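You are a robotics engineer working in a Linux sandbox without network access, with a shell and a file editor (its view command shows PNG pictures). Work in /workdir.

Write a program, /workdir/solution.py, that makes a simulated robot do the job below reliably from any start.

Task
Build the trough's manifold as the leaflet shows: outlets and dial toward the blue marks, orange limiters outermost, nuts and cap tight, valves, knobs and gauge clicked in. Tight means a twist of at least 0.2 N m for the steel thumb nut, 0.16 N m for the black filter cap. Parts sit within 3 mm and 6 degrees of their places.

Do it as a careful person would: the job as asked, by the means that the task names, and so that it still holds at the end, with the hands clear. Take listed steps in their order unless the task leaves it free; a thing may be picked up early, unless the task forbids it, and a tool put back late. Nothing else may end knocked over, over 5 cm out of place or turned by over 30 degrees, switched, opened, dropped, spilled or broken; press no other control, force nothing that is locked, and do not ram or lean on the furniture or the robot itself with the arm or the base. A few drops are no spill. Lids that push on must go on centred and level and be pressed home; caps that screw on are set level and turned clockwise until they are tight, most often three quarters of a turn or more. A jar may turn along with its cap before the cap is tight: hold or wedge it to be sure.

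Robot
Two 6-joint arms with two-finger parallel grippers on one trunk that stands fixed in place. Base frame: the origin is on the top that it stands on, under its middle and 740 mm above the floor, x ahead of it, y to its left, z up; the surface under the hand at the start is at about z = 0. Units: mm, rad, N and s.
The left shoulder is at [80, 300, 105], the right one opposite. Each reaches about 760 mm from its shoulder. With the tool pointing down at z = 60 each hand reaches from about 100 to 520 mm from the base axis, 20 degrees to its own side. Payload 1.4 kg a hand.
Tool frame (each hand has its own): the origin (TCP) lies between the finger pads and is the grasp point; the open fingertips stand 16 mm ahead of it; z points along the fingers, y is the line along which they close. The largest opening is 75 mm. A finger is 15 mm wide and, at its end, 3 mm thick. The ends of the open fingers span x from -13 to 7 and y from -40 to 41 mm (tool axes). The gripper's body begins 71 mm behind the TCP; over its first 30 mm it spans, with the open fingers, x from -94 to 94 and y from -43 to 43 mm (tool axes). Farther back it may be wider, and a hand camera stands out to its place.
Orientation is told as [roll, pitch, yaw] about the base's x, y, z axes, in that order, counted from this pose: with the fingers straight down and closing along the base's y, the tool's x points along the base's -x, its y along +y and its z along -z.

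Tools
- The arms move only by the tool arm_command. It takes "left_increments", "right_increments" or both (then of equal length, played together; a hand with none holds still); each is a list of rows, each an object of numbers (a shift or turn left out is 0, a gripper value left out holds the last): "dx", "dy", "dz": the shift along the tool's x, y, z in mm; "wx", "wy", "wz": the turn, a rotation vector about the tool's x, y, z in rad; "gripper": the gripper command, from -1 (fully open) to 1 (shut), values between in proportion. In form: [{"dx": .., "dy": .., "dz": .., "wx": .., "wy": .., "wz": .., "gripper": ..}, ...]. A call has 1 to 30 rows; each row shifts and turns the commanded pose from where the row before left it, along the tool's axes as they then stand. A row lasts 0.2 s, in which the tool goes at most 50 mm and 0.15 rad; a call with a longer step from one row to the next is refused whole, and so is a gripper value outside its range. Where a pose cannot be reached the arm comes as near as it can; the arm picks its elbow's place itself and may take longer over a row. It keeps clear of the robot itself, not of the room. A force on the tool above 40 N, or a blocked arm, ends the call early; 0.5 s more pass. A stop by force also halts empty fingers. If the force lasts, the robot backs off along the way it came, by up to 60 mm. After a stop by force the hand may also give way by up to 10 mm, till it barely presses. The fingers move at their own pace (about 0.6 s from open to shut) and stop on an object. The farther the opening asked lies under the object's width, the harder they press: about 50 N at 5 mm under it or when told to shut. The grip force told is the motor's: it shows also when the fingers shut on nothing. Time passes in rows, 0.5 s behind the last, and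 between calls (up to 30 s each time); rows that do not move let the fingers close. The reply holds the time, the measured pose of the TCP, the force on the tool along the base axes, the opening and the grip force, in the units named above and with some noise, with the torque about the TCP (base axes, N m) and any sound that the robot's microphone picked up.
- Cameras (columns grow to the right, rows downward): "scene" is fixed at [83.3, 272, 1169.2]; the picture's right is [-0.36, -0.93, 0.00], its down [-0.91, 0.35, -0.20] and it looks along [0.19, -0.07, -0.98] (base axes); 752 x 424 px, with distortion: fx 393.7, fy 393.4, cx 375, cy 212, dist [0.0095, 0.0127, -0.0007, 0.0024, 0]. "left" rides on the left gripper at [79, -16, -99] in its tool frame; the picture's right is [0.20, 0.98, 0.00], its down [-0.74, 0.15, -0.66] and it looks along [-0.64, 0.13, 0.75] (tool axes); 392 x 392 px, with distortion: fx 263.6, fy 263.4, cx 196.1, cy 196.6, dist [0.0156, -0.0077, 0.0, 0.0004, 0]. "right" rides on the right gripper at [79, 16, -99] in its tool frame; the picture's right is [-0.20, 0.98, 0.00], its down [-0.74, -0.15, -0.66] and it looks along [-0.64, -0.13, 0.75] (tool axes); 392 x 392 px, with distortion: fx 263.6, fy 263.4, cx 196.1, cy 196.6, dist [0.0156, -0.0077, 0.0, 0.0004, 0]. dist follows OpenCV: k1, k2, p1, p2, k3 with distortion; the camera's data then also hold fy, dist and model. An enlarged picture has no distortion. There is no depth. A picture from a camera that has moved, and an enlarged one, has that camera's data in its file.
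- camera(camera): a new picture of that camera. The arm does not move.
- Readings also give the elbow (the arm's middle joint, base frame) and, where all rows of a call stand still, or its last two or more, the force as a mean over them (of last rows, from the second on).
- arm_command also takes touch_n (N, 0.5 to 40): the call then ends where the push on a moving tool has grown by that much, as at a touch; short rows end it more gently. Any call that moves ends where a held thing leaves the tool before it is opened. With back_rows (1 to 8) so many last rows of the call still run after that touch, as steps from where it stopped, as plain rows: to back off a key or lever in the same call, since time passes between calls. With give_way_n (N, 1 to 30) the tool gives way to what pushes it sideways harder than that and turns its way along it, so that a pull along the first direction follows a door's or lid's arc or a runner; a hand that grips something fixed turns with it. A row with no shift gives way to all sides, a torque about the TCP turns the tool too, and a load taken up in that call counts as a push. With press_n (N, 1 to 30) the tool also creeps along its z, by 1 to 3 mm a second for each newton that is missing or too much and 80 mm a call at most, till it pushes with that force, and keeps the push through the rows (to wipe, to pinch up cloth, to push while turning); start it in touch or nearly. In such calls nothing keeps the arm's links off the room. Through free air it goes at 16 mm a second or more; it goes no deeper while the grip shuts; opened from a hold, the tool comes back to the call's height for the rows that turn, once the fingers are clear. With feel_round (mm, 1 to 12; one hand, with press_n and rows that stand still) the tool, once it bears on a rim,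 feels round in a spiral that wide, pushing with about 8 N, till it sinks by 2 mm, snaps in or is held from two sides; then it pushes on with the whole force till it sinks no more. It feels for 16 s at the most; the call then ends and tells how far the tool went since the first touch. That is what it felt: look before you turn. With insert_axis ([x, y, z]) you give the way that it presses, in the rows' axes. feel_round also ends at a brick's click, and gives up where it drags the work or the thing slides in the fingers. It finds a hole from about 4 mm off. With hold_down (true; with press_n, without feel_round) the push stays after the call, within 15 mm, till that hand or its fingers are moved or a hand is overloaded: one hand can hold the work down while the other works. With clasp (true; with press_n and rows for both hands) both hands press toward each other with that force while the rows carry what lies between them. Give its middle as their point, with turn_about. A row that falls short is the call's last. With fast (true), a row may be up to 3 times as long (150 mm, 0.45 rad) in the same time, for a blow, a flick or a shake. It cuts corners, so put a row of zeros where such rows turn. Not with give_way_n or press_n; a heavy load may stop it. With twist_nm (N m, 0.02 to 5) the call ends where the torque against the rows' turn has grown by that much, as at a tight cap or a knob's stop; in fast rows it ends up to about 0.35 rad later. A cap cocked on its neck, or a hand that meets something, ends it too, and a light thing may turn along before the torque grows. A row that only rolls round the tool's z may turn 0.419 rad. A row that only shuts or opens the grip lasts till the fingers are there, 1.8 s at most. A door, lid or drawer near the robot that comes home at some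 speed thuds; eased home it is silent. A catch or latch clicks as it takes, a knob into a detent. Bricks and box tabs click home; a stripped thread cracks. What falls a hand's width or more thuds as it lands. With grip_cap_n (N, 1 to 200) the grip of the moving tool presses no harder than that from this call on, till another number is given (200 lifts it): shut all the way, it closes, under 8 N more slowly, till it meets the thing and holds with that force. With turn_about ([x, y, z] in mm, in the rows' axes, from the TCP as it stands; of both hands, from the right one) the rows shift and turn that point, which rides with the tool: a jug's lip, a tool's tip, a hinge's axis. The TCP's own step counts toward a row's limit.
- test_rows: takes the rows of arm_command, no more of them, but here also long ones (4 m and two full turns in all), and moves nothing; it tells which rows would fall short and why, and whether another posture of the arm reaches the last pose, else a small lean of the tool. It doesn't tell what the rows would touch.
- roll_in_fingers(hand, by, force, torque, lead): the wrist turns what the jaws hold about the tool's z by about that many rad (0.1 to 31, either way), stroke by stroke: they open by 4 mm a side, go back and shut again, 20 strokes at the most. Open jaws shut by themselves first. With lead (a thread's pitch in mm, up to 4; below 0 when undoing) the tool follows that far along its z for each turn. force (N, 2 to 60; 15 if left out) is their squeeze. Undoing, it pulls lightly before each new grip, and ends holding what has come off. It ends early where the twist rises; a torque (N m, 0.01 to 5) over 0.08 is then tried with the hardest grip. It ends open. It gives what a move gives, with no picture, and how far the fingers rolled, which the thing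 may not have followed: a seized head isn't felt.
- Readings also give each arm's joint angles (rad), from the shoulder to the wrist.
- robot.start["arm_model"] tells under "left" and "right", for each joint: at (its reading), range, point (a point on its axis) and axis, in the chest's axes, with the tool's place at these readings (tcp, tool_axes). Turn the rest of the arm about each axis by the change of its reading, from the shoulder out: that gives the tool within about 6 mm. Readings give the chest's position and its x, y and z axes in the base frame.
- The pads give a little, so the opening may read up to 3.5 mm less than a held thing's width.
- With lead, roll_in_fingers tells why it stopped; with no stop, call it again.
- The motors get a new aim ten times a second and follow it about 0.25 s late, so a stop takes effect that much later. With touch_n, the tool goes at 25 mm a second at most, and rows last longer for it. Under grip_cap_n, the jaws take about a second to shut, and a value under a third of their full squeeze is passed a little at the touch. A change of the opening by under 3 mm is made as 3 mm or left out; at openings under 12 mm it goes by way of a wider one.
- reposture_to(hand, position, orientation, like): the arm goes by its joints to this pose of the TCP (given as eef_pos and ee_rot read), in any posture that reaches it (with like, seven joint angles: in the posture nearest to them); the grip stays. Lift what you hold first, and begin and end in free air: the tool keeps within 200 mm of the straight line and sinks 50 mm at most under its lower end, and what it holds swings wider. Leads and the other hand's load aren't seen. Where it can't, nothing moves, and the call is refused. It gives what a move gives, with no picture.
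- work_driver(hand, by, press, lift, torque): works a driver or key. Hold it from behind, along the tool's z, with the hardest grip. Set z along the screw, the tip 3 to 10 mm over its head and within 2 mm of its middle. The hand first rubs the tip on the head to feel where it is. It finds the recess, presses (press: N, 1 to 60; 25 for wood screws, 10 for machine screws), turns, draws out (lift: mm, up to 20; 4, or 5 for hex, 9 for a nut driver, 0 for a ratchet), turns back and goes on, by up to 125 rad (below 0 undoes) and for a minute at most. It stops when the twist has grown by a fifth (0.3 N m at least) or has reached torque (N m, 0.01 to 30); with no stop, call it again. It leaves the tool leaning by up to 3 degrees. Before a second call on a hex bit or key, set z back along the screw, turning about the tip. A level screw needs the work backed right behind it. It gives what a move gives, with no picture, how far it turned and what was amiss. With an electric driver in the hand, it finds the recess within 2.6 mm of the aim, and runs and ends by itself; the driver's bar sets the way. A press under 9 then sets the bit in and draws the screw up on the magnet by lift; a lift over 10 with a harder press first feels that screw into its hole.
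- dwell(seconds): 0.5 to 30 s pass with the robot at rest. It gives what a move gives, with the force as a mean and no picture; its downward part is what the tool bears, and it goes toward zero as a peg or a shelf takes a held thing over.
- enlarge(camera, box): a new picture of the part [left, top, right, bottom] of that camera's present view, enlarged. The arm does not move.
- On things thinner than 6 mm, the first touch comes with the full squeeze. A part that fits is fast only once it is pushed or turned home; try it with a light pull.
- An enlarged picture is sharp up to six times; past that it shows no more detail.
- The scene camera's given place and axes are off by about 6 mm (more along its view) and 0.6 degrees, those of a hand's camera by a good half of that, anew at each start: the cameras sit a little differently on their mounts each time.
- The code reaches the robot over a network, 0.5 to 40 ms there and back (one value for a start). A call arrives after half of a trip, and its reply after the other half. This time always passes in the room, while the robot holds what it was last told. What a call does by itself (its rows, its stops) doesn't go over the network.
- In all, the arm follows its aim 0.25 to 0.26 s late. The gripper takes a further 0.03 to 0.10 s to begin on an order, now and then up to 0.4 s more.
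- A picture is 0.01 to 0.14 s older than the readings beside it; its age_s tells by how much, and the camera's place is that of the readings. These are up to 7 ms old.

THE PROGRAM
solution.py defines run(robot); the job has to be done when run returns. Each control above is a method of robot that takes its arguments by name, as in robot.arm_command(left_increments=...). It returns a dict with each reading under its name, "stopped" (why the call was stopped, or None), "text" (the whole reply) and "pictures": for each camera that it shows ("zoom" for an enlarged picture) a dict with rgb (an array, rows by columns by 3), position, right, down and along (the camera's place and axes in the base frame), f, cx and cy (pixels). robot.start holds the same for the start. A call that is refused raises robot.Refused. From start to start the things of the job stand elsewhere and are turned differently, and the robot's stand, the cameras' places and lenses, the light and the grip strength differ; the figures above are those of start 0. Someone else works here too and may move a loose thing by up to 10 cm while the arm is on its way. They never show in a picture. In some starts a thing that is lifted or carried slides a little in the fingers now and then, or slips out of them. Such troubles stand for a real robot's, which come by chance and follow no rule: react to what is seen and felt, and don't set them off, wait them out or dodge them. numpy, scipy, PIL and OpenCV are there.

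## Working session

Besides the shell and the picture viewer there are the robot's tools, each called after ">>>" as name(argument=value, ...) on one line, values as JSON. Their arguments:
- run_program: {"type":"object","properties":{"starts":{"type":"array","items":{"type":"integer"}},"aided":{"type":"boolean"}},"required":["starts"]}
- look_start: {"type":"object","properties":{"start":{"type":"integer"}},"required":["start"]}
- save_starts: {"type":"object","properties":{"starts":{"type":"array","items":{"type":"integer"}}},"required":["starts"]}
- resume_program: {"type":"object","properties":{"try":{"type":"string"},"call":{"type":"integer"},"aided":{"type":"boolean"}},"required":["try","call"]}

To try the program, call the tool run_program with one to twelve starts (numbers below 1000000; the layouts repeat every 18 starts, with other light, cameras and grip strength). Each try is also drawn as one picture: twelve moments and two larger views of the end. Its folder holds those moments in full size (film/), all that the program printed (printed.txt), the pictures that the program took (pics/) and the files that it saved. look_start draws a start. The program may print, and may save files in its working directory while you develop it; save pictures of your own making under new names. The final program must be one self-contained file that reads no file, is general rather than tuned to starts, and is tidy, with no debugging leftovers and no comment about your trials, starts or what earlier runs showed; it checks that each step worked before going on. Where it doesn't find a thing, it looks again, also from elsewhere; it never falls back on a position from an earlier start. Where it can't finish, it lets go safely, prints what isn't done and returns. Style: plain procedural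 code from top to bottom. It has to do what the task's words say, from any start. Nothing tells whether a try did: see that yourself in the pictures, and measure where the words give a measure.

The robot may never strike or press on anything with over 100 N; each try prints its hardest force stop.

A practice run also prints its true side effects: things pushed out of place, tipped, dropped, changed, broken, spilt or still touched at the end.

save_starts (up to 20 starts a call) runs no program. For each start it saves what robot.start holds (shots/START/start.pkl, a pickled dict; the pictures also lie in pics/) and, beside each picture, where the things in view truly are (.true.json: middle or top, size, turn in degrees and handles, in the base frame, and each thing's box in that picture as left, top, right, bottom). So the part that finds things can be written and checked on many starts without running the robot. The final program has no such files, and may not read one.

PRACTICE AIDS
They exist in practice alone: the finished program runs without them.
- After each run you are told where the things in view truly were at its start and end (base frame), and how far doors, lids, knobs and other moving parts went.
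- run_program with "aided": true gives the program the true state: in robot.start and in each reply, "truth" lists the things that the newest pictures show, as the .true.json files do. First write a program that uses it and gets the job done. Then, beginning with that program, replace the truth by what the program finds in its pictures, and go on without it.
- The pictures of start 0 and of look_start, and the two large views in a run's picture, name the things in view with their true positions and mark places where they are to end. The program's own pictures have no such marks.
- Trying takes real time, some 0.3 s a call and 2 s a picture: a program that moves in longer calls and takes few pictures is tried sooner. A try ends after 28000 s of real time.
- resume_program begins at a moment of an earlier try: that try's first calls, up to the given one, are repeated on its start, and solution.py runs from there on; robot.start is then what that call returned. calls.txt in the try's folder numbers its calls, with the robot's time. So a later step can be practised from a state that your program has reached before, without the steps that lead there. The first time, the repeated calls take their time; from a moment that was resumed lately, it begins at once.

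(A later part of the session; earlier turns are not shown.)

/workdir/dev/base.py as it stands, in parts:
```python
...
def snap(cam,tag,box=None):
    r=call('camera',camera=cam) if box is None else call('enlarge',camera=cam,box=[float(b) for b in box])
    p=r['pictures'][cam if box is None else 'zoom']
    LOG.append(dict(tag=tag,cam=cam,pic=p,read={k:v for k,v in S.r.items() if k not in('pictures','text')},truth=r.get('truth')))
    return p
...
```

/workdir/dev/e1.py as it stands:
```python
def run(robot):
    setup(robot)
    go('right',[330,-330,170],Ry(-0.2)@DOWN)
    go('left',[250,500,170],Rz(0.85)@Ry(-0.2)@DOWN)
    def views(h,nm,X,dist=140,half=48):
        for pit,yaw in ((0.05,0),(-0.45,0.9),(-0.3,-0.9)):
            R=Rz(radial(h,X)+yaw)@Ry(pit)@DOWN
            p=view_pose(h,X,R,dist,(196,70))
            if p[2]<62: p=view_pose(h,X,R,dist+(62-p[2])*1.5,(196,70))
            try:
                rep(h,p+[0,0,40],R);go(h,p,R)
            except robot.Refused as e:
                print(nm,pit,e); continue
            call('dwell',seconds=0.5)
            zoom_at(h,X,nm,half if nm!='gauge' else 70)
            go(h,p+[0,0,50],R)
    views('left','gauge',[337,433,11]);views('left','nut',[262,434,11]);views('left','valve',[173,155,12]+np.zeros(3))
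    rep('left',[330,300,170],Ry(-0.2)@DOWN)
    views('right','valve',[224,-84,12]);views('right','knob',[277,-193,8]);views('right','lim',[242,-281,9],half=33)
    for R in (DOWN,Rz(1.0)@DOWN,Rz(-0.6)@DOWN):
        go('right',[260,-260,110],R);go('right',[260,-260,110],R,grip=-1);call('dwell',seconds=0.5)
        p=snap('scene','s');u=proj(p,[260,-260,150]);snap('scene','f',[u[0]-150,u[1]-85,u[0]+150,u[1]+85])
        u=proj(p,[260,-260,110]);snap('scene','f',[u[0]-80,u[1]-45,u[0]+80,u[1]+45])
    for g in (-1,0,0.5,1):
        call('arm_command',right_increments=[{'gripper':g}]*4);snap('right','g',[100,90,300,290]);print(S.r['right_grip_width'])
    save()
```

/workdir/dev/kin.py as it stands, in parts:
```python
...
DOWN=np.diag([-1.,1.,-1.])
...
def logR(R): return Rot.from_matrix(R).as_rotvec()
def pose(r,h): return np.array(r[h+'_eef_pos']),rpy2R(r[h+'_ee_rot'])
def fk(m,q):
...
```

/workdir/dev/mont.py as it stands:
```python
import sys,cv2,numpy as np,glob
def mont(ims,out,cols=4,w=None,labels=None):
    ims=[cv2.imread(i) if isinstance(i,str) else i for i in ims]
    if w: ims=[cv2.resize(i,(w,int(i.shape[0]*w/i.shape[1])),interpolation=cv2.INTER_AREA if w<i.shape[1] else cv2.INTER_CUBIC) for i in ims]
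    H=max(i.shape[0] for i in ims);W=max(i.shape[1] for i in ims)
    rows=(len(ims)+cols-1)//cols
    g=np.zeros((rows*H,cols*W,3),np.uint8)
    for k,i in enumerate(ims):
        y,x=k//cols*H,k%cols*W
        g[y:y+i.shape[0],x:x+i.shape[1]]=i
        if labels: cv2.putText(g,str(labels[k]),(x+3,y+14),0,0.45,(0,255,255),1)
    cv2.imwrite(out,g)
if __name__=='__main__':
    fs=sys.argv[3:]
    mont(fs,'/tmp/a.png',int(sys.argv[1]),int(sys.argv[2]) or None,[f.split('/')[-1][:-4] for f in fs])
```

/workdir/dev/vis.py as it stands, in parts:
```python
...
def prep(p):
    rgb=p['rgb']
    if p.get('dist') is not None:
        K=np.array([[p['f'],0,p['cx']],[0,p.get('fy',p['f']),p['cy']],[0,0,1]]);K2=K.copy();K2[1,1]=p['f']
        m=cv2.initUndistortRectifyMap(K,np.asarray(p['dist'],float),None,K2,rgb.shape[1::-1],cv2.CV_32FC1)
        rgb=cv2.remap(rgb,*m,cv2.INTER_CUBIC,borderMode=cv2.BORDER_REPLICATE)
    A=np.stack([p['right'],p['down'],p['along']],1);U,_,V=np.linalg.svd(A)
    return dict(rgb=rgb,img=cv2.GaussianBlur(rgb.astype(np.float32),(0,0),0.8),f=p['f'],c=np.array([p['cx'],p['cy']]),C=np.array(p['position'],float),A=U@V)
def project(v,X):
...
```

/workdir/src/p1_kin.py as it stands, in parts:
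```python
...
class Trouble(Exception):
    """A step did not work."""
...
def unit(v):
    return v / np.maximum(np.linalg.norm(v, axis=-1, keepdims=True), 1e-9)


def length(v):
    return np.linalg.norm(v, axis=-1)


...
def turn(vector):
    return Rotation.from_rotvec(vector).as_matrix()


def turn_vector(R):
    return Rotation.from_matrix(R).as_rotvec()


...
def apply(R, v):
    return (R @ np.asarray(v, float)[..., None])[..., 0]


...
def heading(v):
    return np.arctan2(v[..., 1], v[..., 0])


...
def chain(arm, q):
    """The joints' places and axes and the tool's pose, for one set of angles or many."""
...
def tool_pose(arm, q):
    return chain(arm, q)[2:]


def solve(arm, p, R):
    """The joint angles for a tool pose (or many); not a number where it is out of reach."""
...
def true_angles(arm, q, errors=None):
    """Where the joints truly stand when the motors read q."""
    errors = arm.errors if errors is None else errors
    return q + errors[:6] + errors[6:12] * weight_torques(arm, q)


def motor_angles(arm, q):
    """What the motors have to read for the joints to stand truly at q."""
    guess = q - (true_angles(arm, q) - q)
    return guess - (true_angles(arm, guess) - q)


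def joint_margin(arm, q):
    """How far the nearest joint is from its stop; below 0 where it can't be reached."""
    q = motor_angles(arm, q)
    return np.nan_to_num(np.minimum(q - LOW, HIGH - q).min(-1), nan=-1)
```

```bash
cd /workdir; cat > src/p2_move.py <<'E'


# ---------------------------------------------------------------- what the arms must not hit

# Balls that fill a finger: x, z, radius, and the gap they should keep.
FINGER_BALLS = np.array([
    [5.5, 14.5, 1.5, 0], [0, 14.5, 1.5, 0], [-6.5, 14.5, 1.5, 0],
    [4.5, 6, 2.5, 0], [-4, 6, 2.5, 0], [-13, 6, 2.5, 1], [4, -2, 3, 0], [-8, -2, 3, 0], [-19, -2, 3, 1],
    [3, -10, 4, 0], [-11, -10, 4, 0], [-25, -10, 4, 2], [1, -22, 6, 1], [-16, -22, 6, 1], [-33, -22, 6, 2],
    [-1, -36, 8, 2], [-22, -36, 8, 2], [-44, -36, 8, 3], [-3, -52, 10, 3], [-30, -52, 10, 3],
    [-58, -52, 10, 3], [-4, -66, 11, 3], [-74, -60, 10, 3], [-89, -64, 10, 3]])
# Balls round the gripper's body and its camera: x, y toward the camera's side, z, radius.
BODY_BALLS = np.array([
    [-22, 22, -84, 30], [-22, -22, -84, 30], [-68, 22, -84, 30], [-68, -22, -84, 30],
    [-44, 0, -120, 42], [-44, 0, -165, 48], [79, 16, -99, 26], [48, 13, -112, 16], [18, 10, -124, 16]])
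HAND_BALLS = 2 * len(FINGER_BALLS) + len(BODY_BALLS)


def hand_balls(arm, width, load):
    """Middles (in the tool's axes) and radii of the hand and of what it carries."""
    x, z, radius, gap = FINGER_BALLS.T
    fingers = [np.stack([x, side * (width / 2 + radius), z, radius + gap], 1) for side in (1, -1)]
    balls = np.vstack(fingers + [BODY_BALLS * [1, -arm.side, 1, 1]] + ([] if load is None else [load]))
    return balls[:, :3], balls[:, 3]


def arm_balls(arm, q, width, load=None):
    """Middles and radii of the hand, its load, the forearm and the upper arm."""
    places, _, p, R = chain(arm, q)
    middles, radii = hand_balls(arm, width, load)
    hand = p[..., None, :] + middles @ np.swapaxes(R, -1, -2)
    weights = np.array([[0, 0, 1], [0, .25, .75], [0, .5, .5], [0, .75, .25], [0, 1, 0],
                        [.2, .8, 0], [.4, .6, 0], [.6, .4, 0], [.8, .2, 0], [1, 0, 0]])
    return np.concatenate([hand, weights @ places[..., 1:4, :]], -2), np.r_[radii, [50] * 5, [42] * 5]


def block(a, b, radius, top):
    """An obstacle: all that lies within radius of the stretch a-b, up to a height."""
    return np.r_[a[:2], b[:2], radius, top]


def block_gaps(points, blocks):
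    """The distance of each point to the nearest block."""
    gap = np.full(points.shape[:-1], np.inf)
    x, y, z = np.moveaxis(points, -1, 0)
    for ax, ay, bx, by, radius, top in blocks:
        dx, dy = bx - ax, by - ay
        along = np.clip(((x - ax) * dx + (y - ay) * dy) / (dx * dx + dy * dy + 1e-9), 0, 1)
        beside, above = np.hypot(x - ax - along * dx, y - ay - along * dy) - radius, z - top
        outside = np.hypot(np.maximum(beside, 0), np.maximum(above, 0))
        gap = np.minimum(gap, outside + np.minimum(np.maximum(beside, above), 0))
    return gap


def room_gaps(points):
    """The distance of each point to the bench top, the walls and the leaflet."""
    gap = points[..., 2]
    if world.board is None:
        return gap
    x, y, z = np.moveaxis((points - world.board.p * [1, 1, 0]) @ world.board.R, -1, 0)
    leaflet = np.maximum(np.maximum((212 + 0.34 * z - x) / 1.06, abs(y) - 225), z - 310)
    return np.minimum(np.minimum(gap, leaflet), np.minimum(570 - y, 415 - x))


def clearance(arm, q, width=None, load=None, skip=()):
    """The least gap between the arm and anything else, for one set of angles or many."""
    width = arm.width if width is None else width
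    middles, radii = arm_balls(arm, np.nan_to_num(q), width, load)
    gaps = np.minimum(room_gaps(middles), block_gaps(middles, obstacles(skip))) - radii
    gap = gaps[..., :-3].min(-1)
    hand, hand_radii = middles[..., :-10, None, :], radii[:-10, None]
    own = length(hand - middles[..., None, -5:, :]) - hand_radii - radii[-5:]
    other_middles, other_radii = arm_balls(arm.other, arm.other.q, arm.other.width)
    coarse = np.r_[0, 15, 22, 24, 39, 46, 48:len(other_radii)]
    others = length(middles[..., coarse, None, :] - other_middles[coarse])
    others -= radii[coarse, None] + other_radii[coarse] + 25
    return np.minimum(gap, np.minimum(own.min((-1, -2)), others.min((-1, -2))))


def room_for(arm, p, R, width, load=None, skip=()):
    """Joint angles and clearance for many tool poses; the clearance is -99 where out of reach."""
    q = solve(arm, p, R)
    gap = np.full(len(q), -99.0)
    reached = joint_margin(arm, q) > 0
    if reached.any():
        gap[reached] = clearance(arm, q[reached], width, load, skip)
    return q, gap


# ---------------------------------------------------------------- moving

STICTION = np.array([0.007, 0.016, 0.015, 0.012, 0.009, 0.008])
SHOULDER_JOINT = np.eye(6)[1]


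def take_readings(reply):
    """Keeps what a reply tells of both arms."""
    for arm in world.arms:
        R = Rotation.from_euler("xyz", reply[arm.name + "_ee_rot"]).as_matrix() @ DOWN
        arm.read = solve(arm, np.array(reply[arm.name + "_eef_pos"]), R)
        arm.width = reply[arm.name + "_grip_width"]
        arm.force = np.array(reply[arm.name + "_contact_force"])
        locate(arm)
    world.reply = reply
    return reply


def locate(arm):
    """Works out where the hand truly is."""
    arm.q = true_angles(arm, arm.read)
    arm.p, arm.R = tool_pose(arm, arm.q)


def rows_between(arm, a, b, stride):
    """Rows that take the command from the motor angles a to b."""
    (pa, pb), (Ra, Rb) = tool_pose(arm, [a, b])
    count = max(length(pb - pa) / stride, length(turn_vector(Ra.T @ Rb)) / 0.14, abs(b - a).max() / 0.2)
    for count in range(int(count) + 1, 999):
        p, R = tool_pose(arm, np.linspace(a, b, count + 1))
        back = np.swapaxes(R[:-1], 1, 2)
        shifts, turns = apply(back, np.diff(p, axis=0)), turn_vector(back @ R[1:])
        if length(shifts).max() < 49 and length(turns).max() < 0.148:
            return [dict(zip(("dx", "dy", "dz", "wx", "wy", "wz"), map(float, row)))
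                    for row in np.hstack([shifts, turns])]


def send(arm, aims, stride=45, opening=None, **options):
    """Leads the motors through the given angles. Returns the reply."""
    rows = []
    for aim in aims:
        rows += rows_between(arm, arm.aim, aim, stride)
        arm.aim = np.array(aim)
    if opening is not None:
        rows[0]["gripper"] = float(1 - opening / 37.5)
    calls = -(-len(rows) // 30)
    for i in range(calls):
        some = rows[i * len(rows) // calls:(i + 1) * len(rows) // calls]
        reply = take_readings(world.robot.arm_command(**{arm.name + "_increments": some}, **options))
        world.heard += reply["text"]
        if reply["stopped"]:
            print("   stopped:", reply["stopped"])
            arm.aim, arm.aim_known = arm.read.copy(), False
            break
    return reply


def set_opening(arm, opening, squeeze=200):
    """Moves the fingers alone."""
    rows = [{"gripper": float(1 - opening / 37.5)}]
    take_readings(world.robot.arm_command(**{arm.name + "_increments": rows}, grip_cap_n=squeeze))


def renew_aim(arm):
    """After a stop the command is not known; this sets it to where the arm is."""
    p, R = tool_pose(arm, arm.read)
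    angles = Rotation.from_matrix(R @ DOWN).as_euler("xyz")
    aim = arm.read.copy()
    try:
        reply = world.robot.reposture_to(hand=arm.name, position=p.tolist(), orientation=angles.tolist())
    except world.robot.Refused:
        return
    take_readings(reply)
    arm.aim, arm.aim_known = aim, True


def aimed_pose(arm):
    """The pose that the hand would truly have if it followed its command exactly."""
    return tool_pose(arm, true_angles(arm, arm.aim))


def line_to(arm, p, R=None, step=12):
    """True joint angles along the straight way from the aimed pose to another."""
    p0, R0 = aimed_pose(arm)
    vector = np.zeros(3) if R is None else turn_vector(R0.T @ R)
    share = np.linspace(0, 1, int(max(length(p - p0) / step, length(vector) / 0.13)) + 2)[1:, None]
    return solve(arm, p0 + share * (p - p0), R0 @ turn(share * vector))


def follow(arm, path, **options):
    """Goes along true joint angles as far as they can be reached."""
    reached = np.cumprod(joint_margin(arm, path) > -0.02).sum()
    if reached:
        send(arm, motor_angles(arm, path[:reached]), **options)


def way_is_clear(arm, stations, width, load, skip):
    """Whether the joints can run from station to station; near its ends the gap may be smaller."""
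    q = np.vstack([np.linspace(a, b, int(abs(b - a).max() / 0.05) + 2)
                   for a, b in zip(stations, stations[1:])])
    if joint_margin(arm, q).min() < -0.03:
        return False
    gap = clearance(arm, q, width, load, skip)
    run = np.r_[0, np.cumsum(length(np.diff(tool_pose(arm, q)[0], axis=0)))]
    needed = np.minimum(gap[0] - 3 + 0.15 * run, gap[-1] - 3 + 0.15 * (run[-1] - run))
    return bool((gap > np.minimum(needed, 22)).all())


def travel(arm, goal, opening=None, skip=()):
    """Takes the arm through free air to the true joint angles goal."""
    if not arm.aim_known:
        renew_aim(arm)
    start, load = true_angles(arm, arm.aim), load_balls(arm)
    width = max(arm.width, opening or 0)

    def raised(q, lift):
        return q - SHOULDER_JOINT * lift / max(length(tool_pose(arm, q)[0][:2] - arm.base[:2]), 200)

    def drawn_in(q):
        return np.r_[q[0], PARKED[1:4], q[4:] * [0.3, 1]]

    ways = [[start, goal]]
    ways += [[start, raised(start, a), raised(goal, b), goal]
             for a, b in ((30, 30), (70, 30), (30, 70), (80, 80), (130, 130), (190, 190))]
    ways += [[start, raised(start, a), drawn_in(start), drawn_in(goal), raised(goal, b), goal]
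             for a in (70, 0) for b in (70, 0)]
    for _ in range(60):
        middle = np.clip((start + goal) / 2 + world.random.normal(0, 0.45, 6), LOW + 0.1, HIGH - 0.1)
        lifts = world.random.uniform(0, 110, 2)
        ways.append([start, raised(start, lifts[0]), middle, raised(goal, lifts[1]), goal])
    for way in ways:
        if way_is_clear(arm, way, width, load, skip):
            reply = send(arm, motor_angles(arm, np.array(way[1:])), opening=opening)
            if reply["stopped"]:
                raise Trouble("the arm was stopped on its way")
            return
    raise Trouble("no free way for the %s arm" % arm.name)


PARKED = np.array([0, -0.75, 1.75, 1.4, 0, 0])


def park(arm):
    """Draws the arm in, high over its own base."""
    if abs(arm.q - PARKED).max() > 0.15:
        travel(arm, PARKED)


def settle(arm, q, size=1.0):
    """Goes to the true angles q with a dying shake that frees the joints from their friction."""
    aim = motor_angles(arm, q)
    swings = np.linspace(1.7 * size, 0.3, int(10 * size)) * (-1.0) ** np.arange(int(10 * size))
    send(arm, [aim] + [aim + s * STICTION * [1, 1, -1, 1, 1, 1] for s in swings] + [aim])
E
cat > src/p3_see.py <<'E'


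# ---------------------------------------------------------------- shapes

def lathe(profile, rings, place=(0, 0, 0), axes=np.eye(3), cone=False):
    """A round piece: its outline as (height, radius) and the circles that show on it."""
    return Record(z=np.array(profile, float)[:, 0], r=np.array(profile, float)[:, 1],
                  rings=np.array(rings, float).reshape(-1, 2), p=np.array(place, float), R=axes)


def shape(pieces, lines=(), boxes=()):
    """Round pieces, straight edges (pairs of points) and solid boxes (pairs of corners)."""
    return Record(pieces=pieces, lines=np.array(lines, float).reshape(-1, 2, 3),
                  boxes=np.array(boxes, float).reshape(-1, 2, 3))


def is_inside(form, points, depth=0.25):
    inside = np.zeros(points.shape[:-1], bool)
    for piece in form.pieces:
        local = (points - piece.p) @ piece.R
        radius = np.minimum(np.interp(local[..., 2] - depth, piece.z, piece.r, 0, 0),
                            np.interp(local[..., 2] + depth, piece.z, piece.r, 0, 0))
        inside |= np.hypot(local[..., 0], local[..., 1]) < radius - depth
    for low, high in form.boxes:
        inside |= ((points > low + depth) & (points < high - depth)).all(-1)
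    return inside


def in_fingers(points, width, margin):
    """Whether points, given in the tool's axes, lie in a finger."""
    x, z, out = points[..., 0], points[..., 2], abs(points[..., 1]) - width / 2
    thick = np.interp(z, [-75, -52, -9, 16], [24, 22, 8, 3])
    back = np.interp(z, [-56, -42, 16], [-96, -60, -8])
    return ((z < 16 + margin) & (z > -75) & (x < 7 + margin) & (x > back - margin)
            & (out > -margin) & (out < thick + margin))


def edges_of(form, eye, spacing):
    """Points on the edges of a shape that show from eye, with the edges' directions."""
    points, directions = [], []
    stretches = list(form.lines)
    for piece in form.pieces:
        for z, r in piece.rings:
            count = int(np.clip(2 * np.pi * r / spacing, 12, 72))
            frames = piece.R @ rot(2, np.arange(count) * 2 * np.pi / count)
            points.append(piece.p + frames @ [r, 0, z])
            directions.append(frames[:, :, 1])
        local = (eye - piece.p) @ piece.R
        for z0, z1, r0, r1 in zip(piece.z, piece.z[1:], piece.r, piece.r[1:]):
            if z1 - z0 > 2.5 and r0 == r1 and length(local[:2]) > 1.5 * r0:
                for side in (1, -1):
                    frame = piece.R @ rot(2, heading(local) + side * np.arccos(r0 / length(local[:2])))
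                    stretches.append([piece.p + frame @ [r0, 0, z0], piece.p + frame @ [r0, 0, z1]])
    for a, b in stretches:
        count = int(np.clip(length(b - a) / spacing, 2, 60))
        points.append(a + (np.arange(count)[:, None] + 0.5) / count * (b - a))
        directions.append(np.tile(unit(b - a), (count, 1)))
    points, directions = np.vstack(points), np.vstack(directions)
    rays = points[:, None] + unit(eye - points)[:, None] * np.geomspace(0.6, 60, 26)[:, None]
    shown = ~is_inside(form, rays).any(1)
    return points[shown], directions[shown]


# ---------------------------------------------------------------- pictures

def camera_pose(arm, q, errors=None):
    """The true pose of a hand's camera when the motors read q."""
    errors = arm.errors if errors is None else errors
    p, R = tool_pose(arm, true_angles(arm, q, errors))
    return p + R @ (arm.mount_p + errors[12:15]), R @ turn(errors[15:18]) @ arm.mount_R


def picture_axes(picture):
    left, _, right = np.linalg.svd(np.array([picture["right"], picture["down"], picture["along"]]).T)
    return left @ right


def view_of(arm, picture):
    """A picture without distortion, with the true pose of its camera."""
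    rgb, f = picture["rgb"], picture["f"]
    if picture.get("dist") is not None:
        ideal = np.array([[f, 0, picture["cx"]], [0, f, picture["cy"]], [0, 0, 1]])
        rgb = cv2.undistort(rgb, ideal, np.array(picture["dist"], float))
    R = picture_axes(picture) @ arm.mount_R.T
    view = Record(arm=arm, rgb=rgb, f=f, centre=np.array([picture["cx"], picture["cy"]]) - 0.5,
                  read=solve(arm, np.array(picture["position"]) - R @ arm.mount_p, R), width=arm.width)
    smooth = cv2.GaussianBlur(np.log(rgb.astype(np.float32) + 25), (0, 0), 1.1)
    view.slope = [cv2.Sobel(smooth, cv2.CV_32F, 1 - k, k, ksize=3) / 8 for k in (0, 1)]
    place_view(view)
    return view


def place_view(view):
    view.p, view.R = camera_pose(view.arm, view.read)
    view.tool_p, view.tool_R = tool_pose(view.arm, true_angles(view.arm, view.read))


def photo(arm):
    return view_of(arm, world.robot.camera(camera=arm.name)["pictures"][arm.name])


def close_up(arm, point, radius):
    """An enlarged picture of what lies within radius of a point."""
    p, R = camera_pose(arm, arm.read)
    local = (point - p) @ R
    half = float(np.clip(arm.f * radius * length(local) / local[2] ** 2, 30, 190))
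    u, v = np.clip(arm.centre + arm.f * local[:2] / local[2], half, 392 - half).tolist()
    reply = world.robot.enlarge(camera=arm.name, box=[u - half, v - half, u + half, v + half])
    return view_of(arm, reply["pictures"]["zoom"])


def project(view, points):
    local = (points - view.p) @ view.R
    return view.centre + view.f * local[..., :2] / np.maximum(local[..., 2:], 1)


def in_picture(view, pixels, border=3):
    return ((pixels > border) & (pixels < np.array(view.rgb.shape[1::-1]) - 1 - border)).all(-1)


def behind_fingers(view, points, margin=1.5):
    """Whether a finger stands between the camera and these points."""
    eye, local = (view.p - view.tool_p) @ view.tool_R, (points - view.tool_p) @ view.tool_R
    reach = np.minimum(length(local - eye) - 2 * margin - 1, 200)[..., None, None]
    rays = eye + unit(local - eye)[..., None, :] * (60 + (reach - 60) * np.linspace(0, 1, 48)[:, None])
    return in_fingers(rays, view.width, margin).any(-1)


def sample(image, pixels):
    pixels = pixels.astype(np.float32)
    return cv2.remap(image, pixels[..., 0], pixels[..., 1], cv2.INTER_LINEAR,
                     borderMode=cv2.BORDER_REPLICATE)


# ---------------------------------------------------------------- fitting shapes to pictures

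def outline(view, form, p, R, covers=(), spacing=9):
    """The edges of a placed shape that a view should show: points, pixels and normals."""
    points, directions = edges_of(form, (view.p - p) @ R, spacing * length(view.p - p) / view.f)
    points, directions = p + points @ R.T, directions @ R.T
    pixels = project(view, points)
    shown = in_picture(view, pixels)
    shown[shown] = ~behind_fingers(view, points[shown])
    for cover_form, cover_p, cover_R in covers:
        rays = points[:, None] + unit(view.p - points)[:, None] * np.arange(1, 110, 2.0)[:, None]
        shown &= ~is_inside(cover_form, (rays - cover_p) @ cover_R, -0.5).any(1)
    tangents = unit(project(view, points + 0.01 * directions) - pixels)
    return points[shown], pixels[shown], tangents[shown, ::-1] * [1, -1]


def nearest_edges(view, pixels, normals, reach):
    """How far along its normal each pixel has to go to an edge that runs its way, and if one is there."""
    steps = np.arange(-int(reach) - 2, int(reach) + 3)
    probes = pixels[:, None] + steps[:, None] * normals[:, None]
    gx, gy = (sample(slope, probes) for slope in view.slope)
    nx, ny = normals.T[:, :, None, None]
    across, along = length(gx * nx + gy * ny), length(gx * ny - gy * nx)
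    before, here, after = across[:, :-2], across[:, 1:-1], across[:, 2:]
    peaks = (here >= before) & (here > after) & (here > 0.018) & (here > 1.8 * along[:, 1:-1])
    merit = peaks * np.minimum(here, 0.25) ** 0.5 * np.exp(-(steps[1:-1] / reach) ** 2)
    rows, best = np.arange(len(pixels)), merit.argmax(1)
    a, b, c = before[rows, best], here[rows, best], after[rows, best]
    return steps[1:-1][best] + 0.5 * (a - c) / np.minimum(a - 2 * b + c, -1e-9), merit[rows, best] > 0


def edge_maps(view):
    """For eight directions, how strongly an edge runs that way near each pixel, at a third of the size."""
    if not hasattr(view, "maps"):
        gx, gy = view.slope
        xx, xy, yy = (gx * gx).sum(2), (gx * gy).sum(2), (gy * gy).sum(2)
        strength = np.sqrt(xx + yy)
        ridge = np.maximum(strength - cv2.GaussianBlur(strength, (0, 0), 3), 0)
        ridge = ridge ** 2 / (ridge ** 2 + 0.012 ** 2)
        double_angle = np.arctan2(2 * xy, xx - yy)
        view.maps = []
        for k in range(8):
            fitting = ridge * np.maximum(np.cos(double_angle - k * np.pi / 4), 0) ** 2
            spread = cv2.GaussianBlur(cv2.dilate(fitting.astype(np.float32), np.ones((5, 5))), (0, 0), 1.5)
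            view.maps.append(spread[1::3, 1::3] - 0.7 * cv2.blur(spread, (45, 45))[1::3, 1::3])
    return view.maps


def slide_search(view, form, p, R, within, covers=()):
    """Slides a shape's outline over the picture by up to within mm; the best score and the place."""
    _, pixels, normals = outline(view, form, p, R, covers)
    if len(pixels) < 12:
        return 0.0, p
    depth = (p - view.p) @ view.R[:, 2]
    n = int(min(within * view.f / depth / 3, 70)) + 1
    maps = [np.pad(m, n + 1) for m in edge_maps(view)]
    total = np.zeros((2 * n + 1, 2 * n + 1), np.float32)
    for (u, v), k in zip((pixels + 0.5).astype(int) // 3 + 1, np.rint(heading(normals) * 8 / np.pi)):
        total += maps[int(k) % 8][v:v + 2 * n + 1, u:u + 2 * n + 1]
    v, u = np.unravel_index(total.argmax(), total.shape)
    return total[v, u] / (len(pixels) + 10), p + view.R[:, :2] @ [u - n, v - n] * 3 * depth / view.f


def refine(views, form, p, R, prior, spread, covers=(), reaches=(9, 6, 4, 3, 2, 2)):
    """Draws a shape's outline onto the edges in the views.

    prior is the expected pose; spread tells how far the shape may be off it in x, y, z and in its turn.
    Returns the pose, the share of the outline that was met and how many points that is.
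    """
    for reach in reaches:
        slopes, misses, count = [], [], 0
        for view in views:
            points, pixels, normals = outline(view, form, p, R, covers)
            if len(points):
                miss, met = nearest_edges(view, pixels, normals, reach)
                local = (points - view.p) @ view.R
                inward = -(normals * local[:, :2]).sum(1) / local[:, 2]
                pull = np.c_[normals, inward] * view.f / local[:, 2:] @ view.R.T
                slopes.append(np.c_[pull, np.cross(points - p, pull)][met])
                misses.append(miss[met])
                count += len(points)
        if sum(map(len, misses)) < 8:
            return Record(p=p, R=R, share=0.0, count=0)
        slopes, misses = np.vstack(slopes), np.concatenate(misses)
        off, step = np.r_[prior[0] - p, turn_vector(prior[1] @ R.T)], np.zeros(6)
        stiffness = np.diag(1 / np.square(spread))
        for _ in range(5):
            weights = 0.3 / (1 + np.square((misses - slopes @ step) / (0.3 * reach)))
            step = np.linalg.solve(slopes.T * weights @ slopes + stiffness,
                                   slopes.T @ (weights * misses) + stiffness @ off)
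        p, R = p + step[:3], turn(step[3:]) @ R
    met = int((abs(misses - slopes @ step) < 1.3).sum())
    return Record(p=p, R=R, share=met / (count + 5), count=met)


def find_shape(view, form, p, turns, within, spread, covers=()):
    """The best fit of a shape near p, starting from any of the given turns."""
    tries = [slide_search(view, form, p, R, within, covers) + (R,) for R in turns]
    tries.sort(key=lambda found: -found[0])
    fits = [refine([view], form, start, R, (p, R), spread, covers) for _, start, R in tries[:3]]
    return max(fits, key=lambda fit: fit.share)
E
cat > src/p4_parts.py <<'E'


# ---------------------------------------------------------------- the parts

def stepped(*corners):
    """A round piece whose every corner shows as a circle."""
    return lathe(corners, corners)


def with_rings(piece, *rings):
    piece.rings = np.vstack([piece.rings, rings])
    return piece


def rectangle(x, y, z, dx, dy):
    corners = [(x - dx, y - dy, z), (x + dx, y - dy, z), (x + dx, y + dy, z), (x - dx, y + dy, z)]
    return list(zip(corners, corners[1:] + corners[:1]))


SHAPES = {
    "limiter": shape([with_rings(stepped((0, 7), (1, 8), (17, 8), (18, 7)), (18, 3), (9, 8))]),
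    "knob": shape([with_rings(stepped((0, 17.5), (12.5, 17.5), (15, 15)), (15, 7))]),
    "cap": shape([stepped((0, 18.5), (26, 18.5), (28, 16.5))]),
    "filter": shape([with_rings(stepped((0, 8), (1.5, 9.5), (38.5, 9.5), (40, 8)), (4, 9.5), (35, 9.5))]),
    "valve": shape([with_rings(stepped((0, 7), (1.2, 8.2), (9, 8.2), (9, 12), (22, 12), (23.5, 10.5), (23.5, 7),
                                       (27, 7), (27, 4), (36, 4), (37, 3.2)), (4.5, 8.2))]),
    "nut": shape([with_rings(stepped((0, 8), (21, 8), (21, 12.5), (32, 12.5), (33, 11.5)), (33, 3.2), (0, 4))]),
    "gauge": shape([stepped((0, 7), (1.2, 8.2), (9, 8.2), (9, 11), (13, 11), (13, 5.5)),
                    lathe([(13, 5.5), (22, 5.5)], []),
                    lathe([(-11, 18), (-9, 20), (9, 20), (11, 18)], [(-11, 18), (-9, 20), (9, 20), (11, 18)],
                          (0, 0, 42), rot(1, np.pi / 2))]),
}
SOCKET_Y = np.array([117.5, 67, 16.5, -29.5, -75.5, -121.5])


def socket(y):
    radius, bore, top = (15, 12, 54) if y > 100 else (12.5, 10, 50)
    return lathe([(26, radius), (top, radius)], [(top, radius), (top, bore)], (0, y, 0))


def lug(y):
    return lathe([(0, 11), (4, 11)], [(4, 4)], (0, y, 0))


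def stud(y):
    return lathe([(0, 3), (26, 3)], [(26, 3)], (0, y, 0))


SHAPES["pipe"] = shape([socket(y) for y in SOCKET_Y] + [lug(175), lug(-175)], rectangle(0, 0, 26, 13, 140),
                       [[(-13, -140, 0), (13, 140, 26)]])
SHAPES["board"] = shape([stud(175), stud(-175)],
                        rectangle(-8.3, 0, 0, 52.5, 200) + sum([rectangle(-48.1, y, 0, 8, 12) for y in SOCKET_Y[2:]], []))
E
```

```text
(no output)
```

```bash
cd /workdir; cat > src/p5_setup.py <<'E'


# ---------------------------------------------------------------- what is known of the bench

def make_arm(start, name):
    side = 1 if name == "left" else -1
    picture = start["pictures"][name]
    p = np.array(start[name + "_eef_pos"])
    R = Rotation.from_euler("xyz", start[name + "_ee_rot"]).as_matrix() @ DOWN
    return Record(name=name, side=side, base=np.array([60.0, 300 * side, 0]), errors=ERROR_MEAN.copy(),
                  mount_p=np.array([79, -16.4 * side, -99.25]), mount_R=R.T @ picture_axes(picture),
                  f=picture["f"], centre=np.array([picture["cx"], picture["cy"]]),
                  aim=None, aim_known=False, held=None, sightings=[])


def set_up(robot):
    world.__dict__.clear()
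    world.robot, world.random, world.heard = robot, np.random.default_rng(1), ""
    world.board, world.parts = None, []
    world.arms = left, right = make_arm(robot.start, "left"), make_arm(robot.start, "right")
    left.other, right.other = right, left
    take_readings(robot.start)
    for arm in world.arms:
        arm.aim = arm.read.copy()


def on_board(x, y, z=0.0):
    """A point given from the middle between the two studs, on the board's top."""
    return world.board.p + world.board.R @ [x, y, z]


def obstacles(skip=()):
    """Blocks for the robot's own feet, the fixed things on the bench and the parts."""
    blocks = [block((0, 0), (0, 0), 50, 90), block((0, 0), (-10, 0), 35, 900)]
    for arm in world.arms:
        blocks += [block(arm.base, arm.base, 45, 150), block(arm.base - 85 * Y, arm.base + 85 * Y, 40, 8)]
    if world.board is not None:
        blocks += [block(on_board(-8, -170), on_board(-8, 170), 53, 10),
                   block(on_board(79, -435), on_board(79, -265), 26, 19),
                   block(on_board(110, 290), on_board(110, 310), 32, 19),
                   block(on_board(30, -625), on_board(130, -625), 100, 114),
                   block(on_board(80, -600), on_board(80, -1200), 92, 114),
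                   block(on_board(-85, -670), on_board(-85, -1200), 45, 45)]
        if "studs" not in skip:
            blocks += [block(on_board(0, y), on_board(0, y), 3, 37) for y in (175, -175)]
    for part in world.parts:
        if part.p is not None and not any(part is other for other in skip):
            blocks += part_blocks(part)
    return blocks


def part_blocks(part):
    if part.kind == "pipe":
        def at(x, y):
            return part.p + part.R @ [x, y, 0]
        return [block(at(0, -130), at(0, 130), 15, part.p[2] + 52), block(at(0, -175), at(0, 175), 11, part.p[2] + 4),
                block(at(-20, -120), at(-20, 15), 17, part.p[2] + 24), block(at(0, 117), at(20, 117), 12, part.p[2] + 24)]
    tall, radius = SIZES[part.kind]
    axis = part.R[:, 2]
    inset = min(radius * (1 - abs(axis[2])) * 0.7, tall / 2)
    a, b = part.p + axis * inset, part.p + axis * (tall - inset)
    return [block(a, b, radius, max(a[2], b[2]) + radius * length(axis[:2]))]


SIZES = {"limiter": (18, 8), "knob": (15, 17.5), "cap": (28, 18.5), "filter": (40, 9.5),
         "valve": (37, 12), "nut": (33, 12.5), "gauge": (62, 20)}


def load_balls(arm):
    return None
E
cat > dev/h.py <<'E'
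"""offline harness"""
import pickle,sys,glob,json,time
sys.path.insert(0,'/workdir/dev')
for _f in sorted(glob.glob('/workdir/src/p*.py')): exec(compile(open(_f).read(),_f,'exec'))
from mont import mont
np.set_printoptions(precision=2,suppress=True,linewidth=220)
TRUTH=pickle.load(open('/workdir/dev/truth18.pkl','rb'))
def boot(s):
    d=pickle.load(open(f'/workdir/shots/{s%18}/start.pkl','rb'))
    set_up(Record(start=d)); return world.arms
def armof(n): return world.arms[n=='right']
def overlay(view,items,scale=1):
    im=cv2.resize(view.rgb[:,:,::-1].copy(),None,fx=scale,fy=scale,interpolation=cv2.INTER_CUBIC)
    for form,p,R in items:
        pts,px,n=outline(view,form,p,R)
        if len(px)==0: continue
        miss,met=nearest_edges(view,px,n,2)
        for u,m,ok in zip(px,miss,met):
            cv2.circle(im,tuple(np.rint(((u+.5)*scale-.5)*16).astype(int)),16,(0,255,0) if ok and abs(m)<1.3 else (0,0,255),-1,cv2.LINE_AA,4)
    return im
E
cat > /tmp/t.py <<'E'
exec(open('/workdir/dev/h.py').read())
l,r=boot(8)
l.errors[:6]=np.array([6,-4,-19,37,33,20])/1000; r.errors[:6]=np.array([-4.5,3,-1,20,-21.5,69])/1000
L=pickle.load(open('/workdir/runs/012_start8/log.pkl','rb'))
P={0:('gauge',[337,433,11]),1:('nut',[262,434,11]),2:('valve',[173,155,12]),3:('valve',[224,-84,12]),4:('knob',[277,-193,8]),5:('limiter',[242,-281,9])}
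ims=[]
for i,e in enumerate(L[:16]):
    arm=armof(e['cam']);arm.width=75;v=view_of(arm,e['pic']);k,c=P[i//3];c=np.array(c,float)
    t=time.time();form=SHAPES[k];H=SIZES[k][0]
    if k in('knob','limiter'): turns=[np.eye(3)]
    else: turns=[rot(2,a)@rot(1,np.radians(77 if k=='nut' else 90)) for a in np.arange(24)*np.pi/12]
    tries=sorted([slide_search(v,form,c-R[:,2]*H/2,R,15)+(R,) for R in turns],key=lambda x:-x[0])
    fits=[refine([v],form,p,R,(p,R),[8,8,8,.05,.05,.3]) for _,p,R in tries[:3]]
    f=max(fits,key=lambda f:f.share)
    print(i,k,np.array([x[0] for x in tries[:5]]),'share %.2f'%f.share,f.count,f.p+f.R[:,2]*H/2-c,f.R[:,2],'%.2fs'%(time.time()-t))
    ims.append(overlay(v,[(form,f.p,f.R)]))
mont(ims,'/tmp/a.png',4,392)
E
python /tmp/t.py
```

```text
0 gauge [0.36 0.32 0.32 0.29 0.28] share 0.60 153 [-3.69 -6.72 -1.07] [ 0.03  1.   -0.03] 0.11s
1 gauge [0.37 0.36 0.34 0.32 0.31] share 0.52 169 [-3.67 -1.21 -3.94] [-0.09  1.   -0.03] 0.13s
2 gauge [0.4  0.3  0.29 0.28 0.25] share 0.57 152 [ -2.11 -12.18  -2.46] [ 0.03  1.   -0.06] 0.12s
3 nut [0.29 0.17 0.14 0.13 0.13] share 0.57 104 [-0.65 -6.61 -0.2 ] [-0.82  0.53  0.23] 0.07s
4 nut [0.33 0.21 0.16 0.14 0.11] share 0.44 99 [-3.47 -1.97 -1.47] [-0.81  0.52  0.27] 0.08s
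5 nut [0.27 0.16 0.15 0.14 0.13] share 0.28 58 [  0.18 -12.25  -0.08] [-0.82  0.51  0.26] 0.08s
6 valve [0.36 0.23 0.16 0.13 0.12] share 0.63 164 [-7.33 -1.51 -1.1 ] [ 0.56  0.83 -0.02] 0.10s
7 valve [0.28 0.21 0.14 0.14 0.14] share 0.60 185 [-1.94  2.84 -1.38] [ 0.56  0.83 -0.01] 0.11s
8 valve [0.38 0.24 0.16 0.15 0.15] share 0.19 55 [-12.64  -0.69   2.87] [0.47 0.88 0.04] 0.11s
9 valve [0.27 0.2  0.15 0.15 0.14] share 0.37 103 [-15.39  -1.67  -4.16] [ 0.58 -0.81  0.02] 0.10s
10 valve [0.14 0.13 0.12 0.12 0.11] share 0.16 47 [-14.35  -6.69  -6.14] [-0.26  0.97 -0.02] 0.11s
11 valve [0.25 0.22 0.18 0.16 0.15] share 0.48 140 [-6.43  6.03 -5.94] [-0.58  0.82  0.02] 0.11s
12 knob [0.22] share 0.29 52 [-13.17  10.46  -8.16] [-0.05 -0.    1.  ] 0.02s
13 knob [0.11] share 0.13 29 [-18.     0.8   -9.88] [0.   0.03 1.  ] 0.02s
14 knob [0.35] share 0.53 121 [-3.78  8.1  -5.31] [-0.02 -0.02  1.  ] 0.02s
15 limiter [0.33] share 0.35 62 [ -9.21  14.97 -11.78] [-0.    0.02  1.  ] 0.02s
```

View /tmp/a.png

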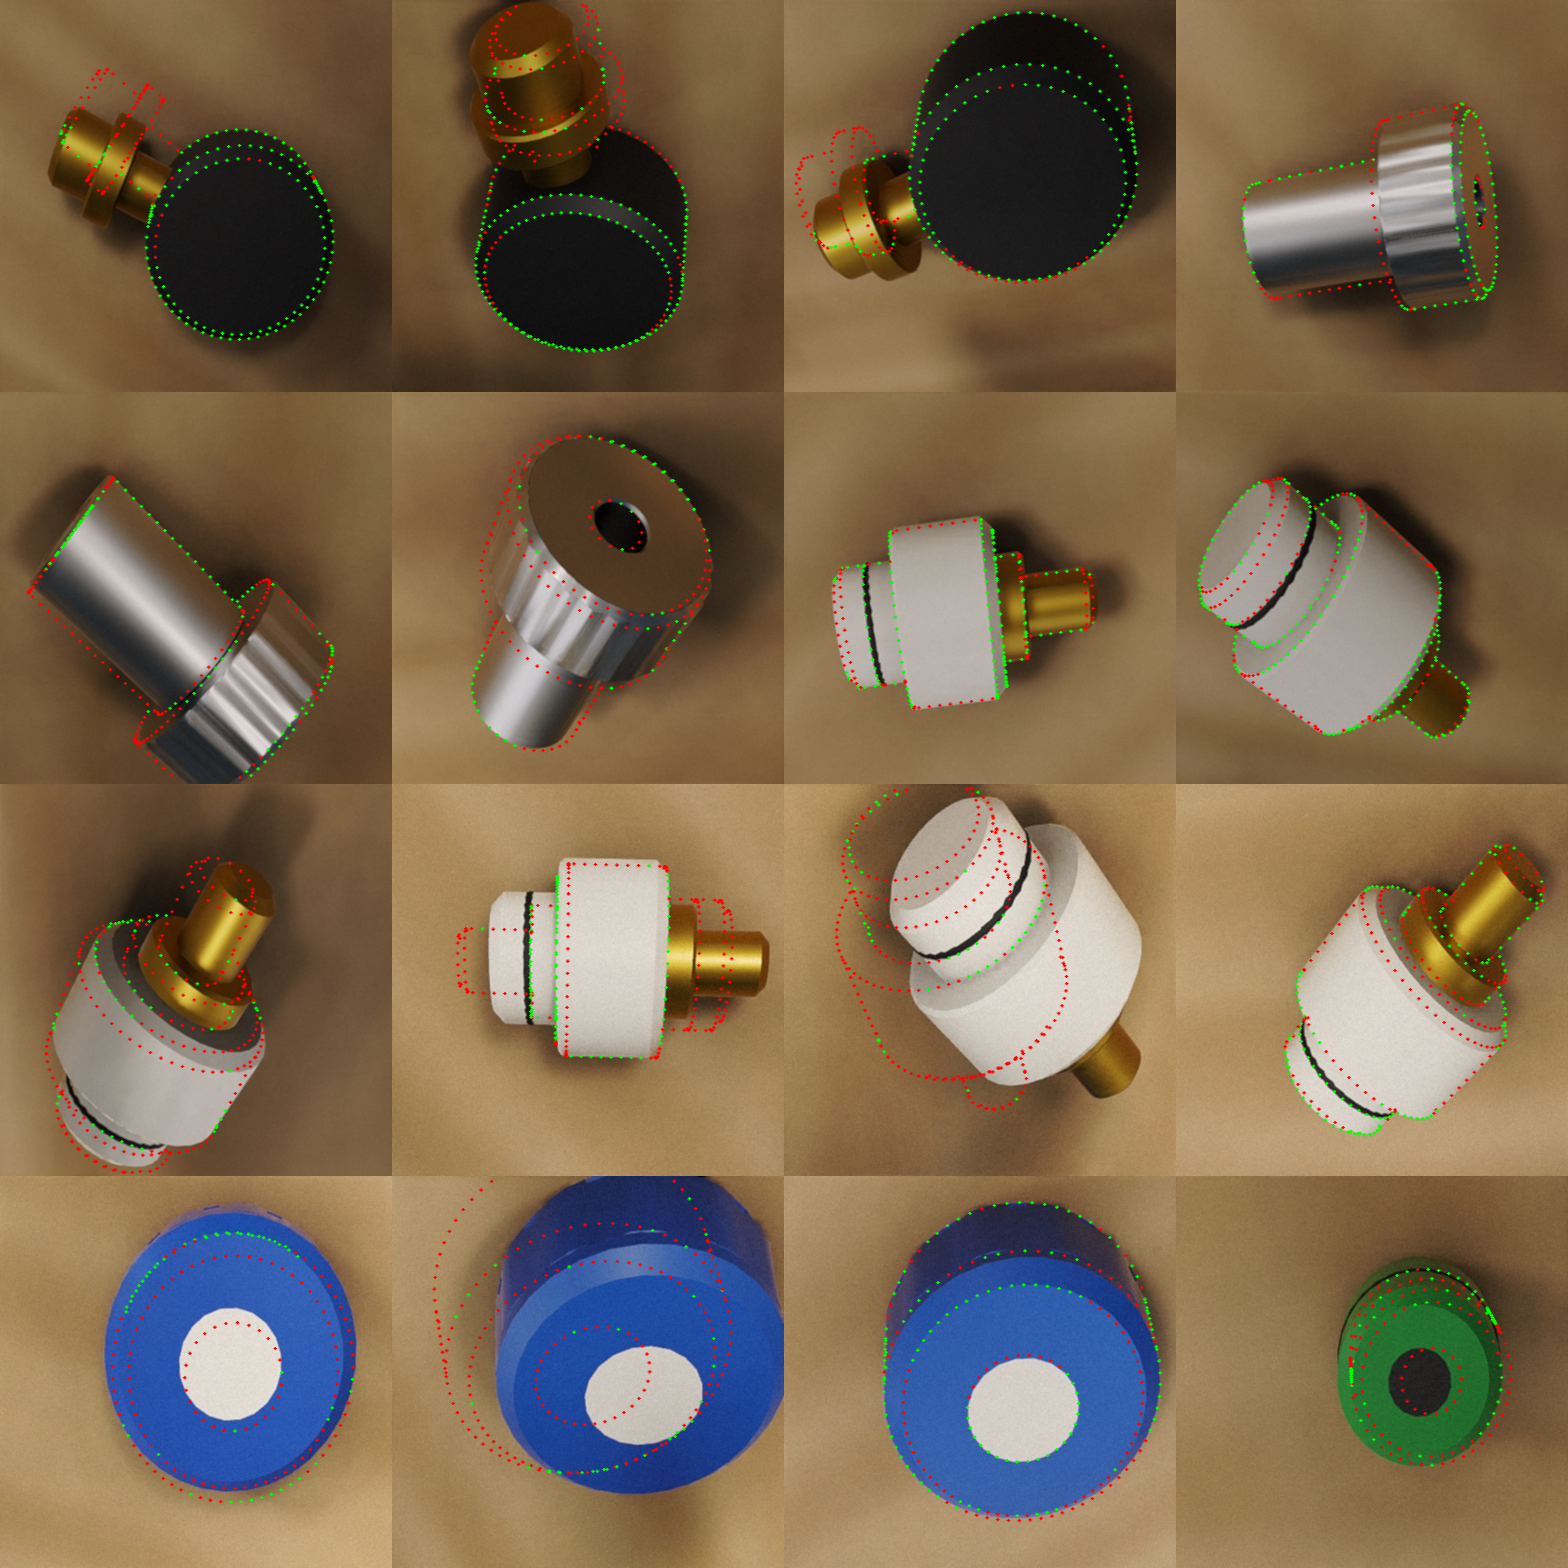

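```bash
cd /workdir; cat > /tmp/t.py <<'E'
exec(open('/workdir/dev/h.py').read())
ims=[];lab=[]
for s in range(18):
    d=pickle.load(open(f'/workdir/shots/{s}/start.pkl','rb'))
    for h in ('left','right'):
        ims.append(d['pictures'][h]['rgb'][:200,:,::-1].copy());lab.append(f'{s}{h[0]}')
mont(ims,'/tmp/a.png',5,392,lab)
E
python /tmp/t.py
```

```text
(no output)
```

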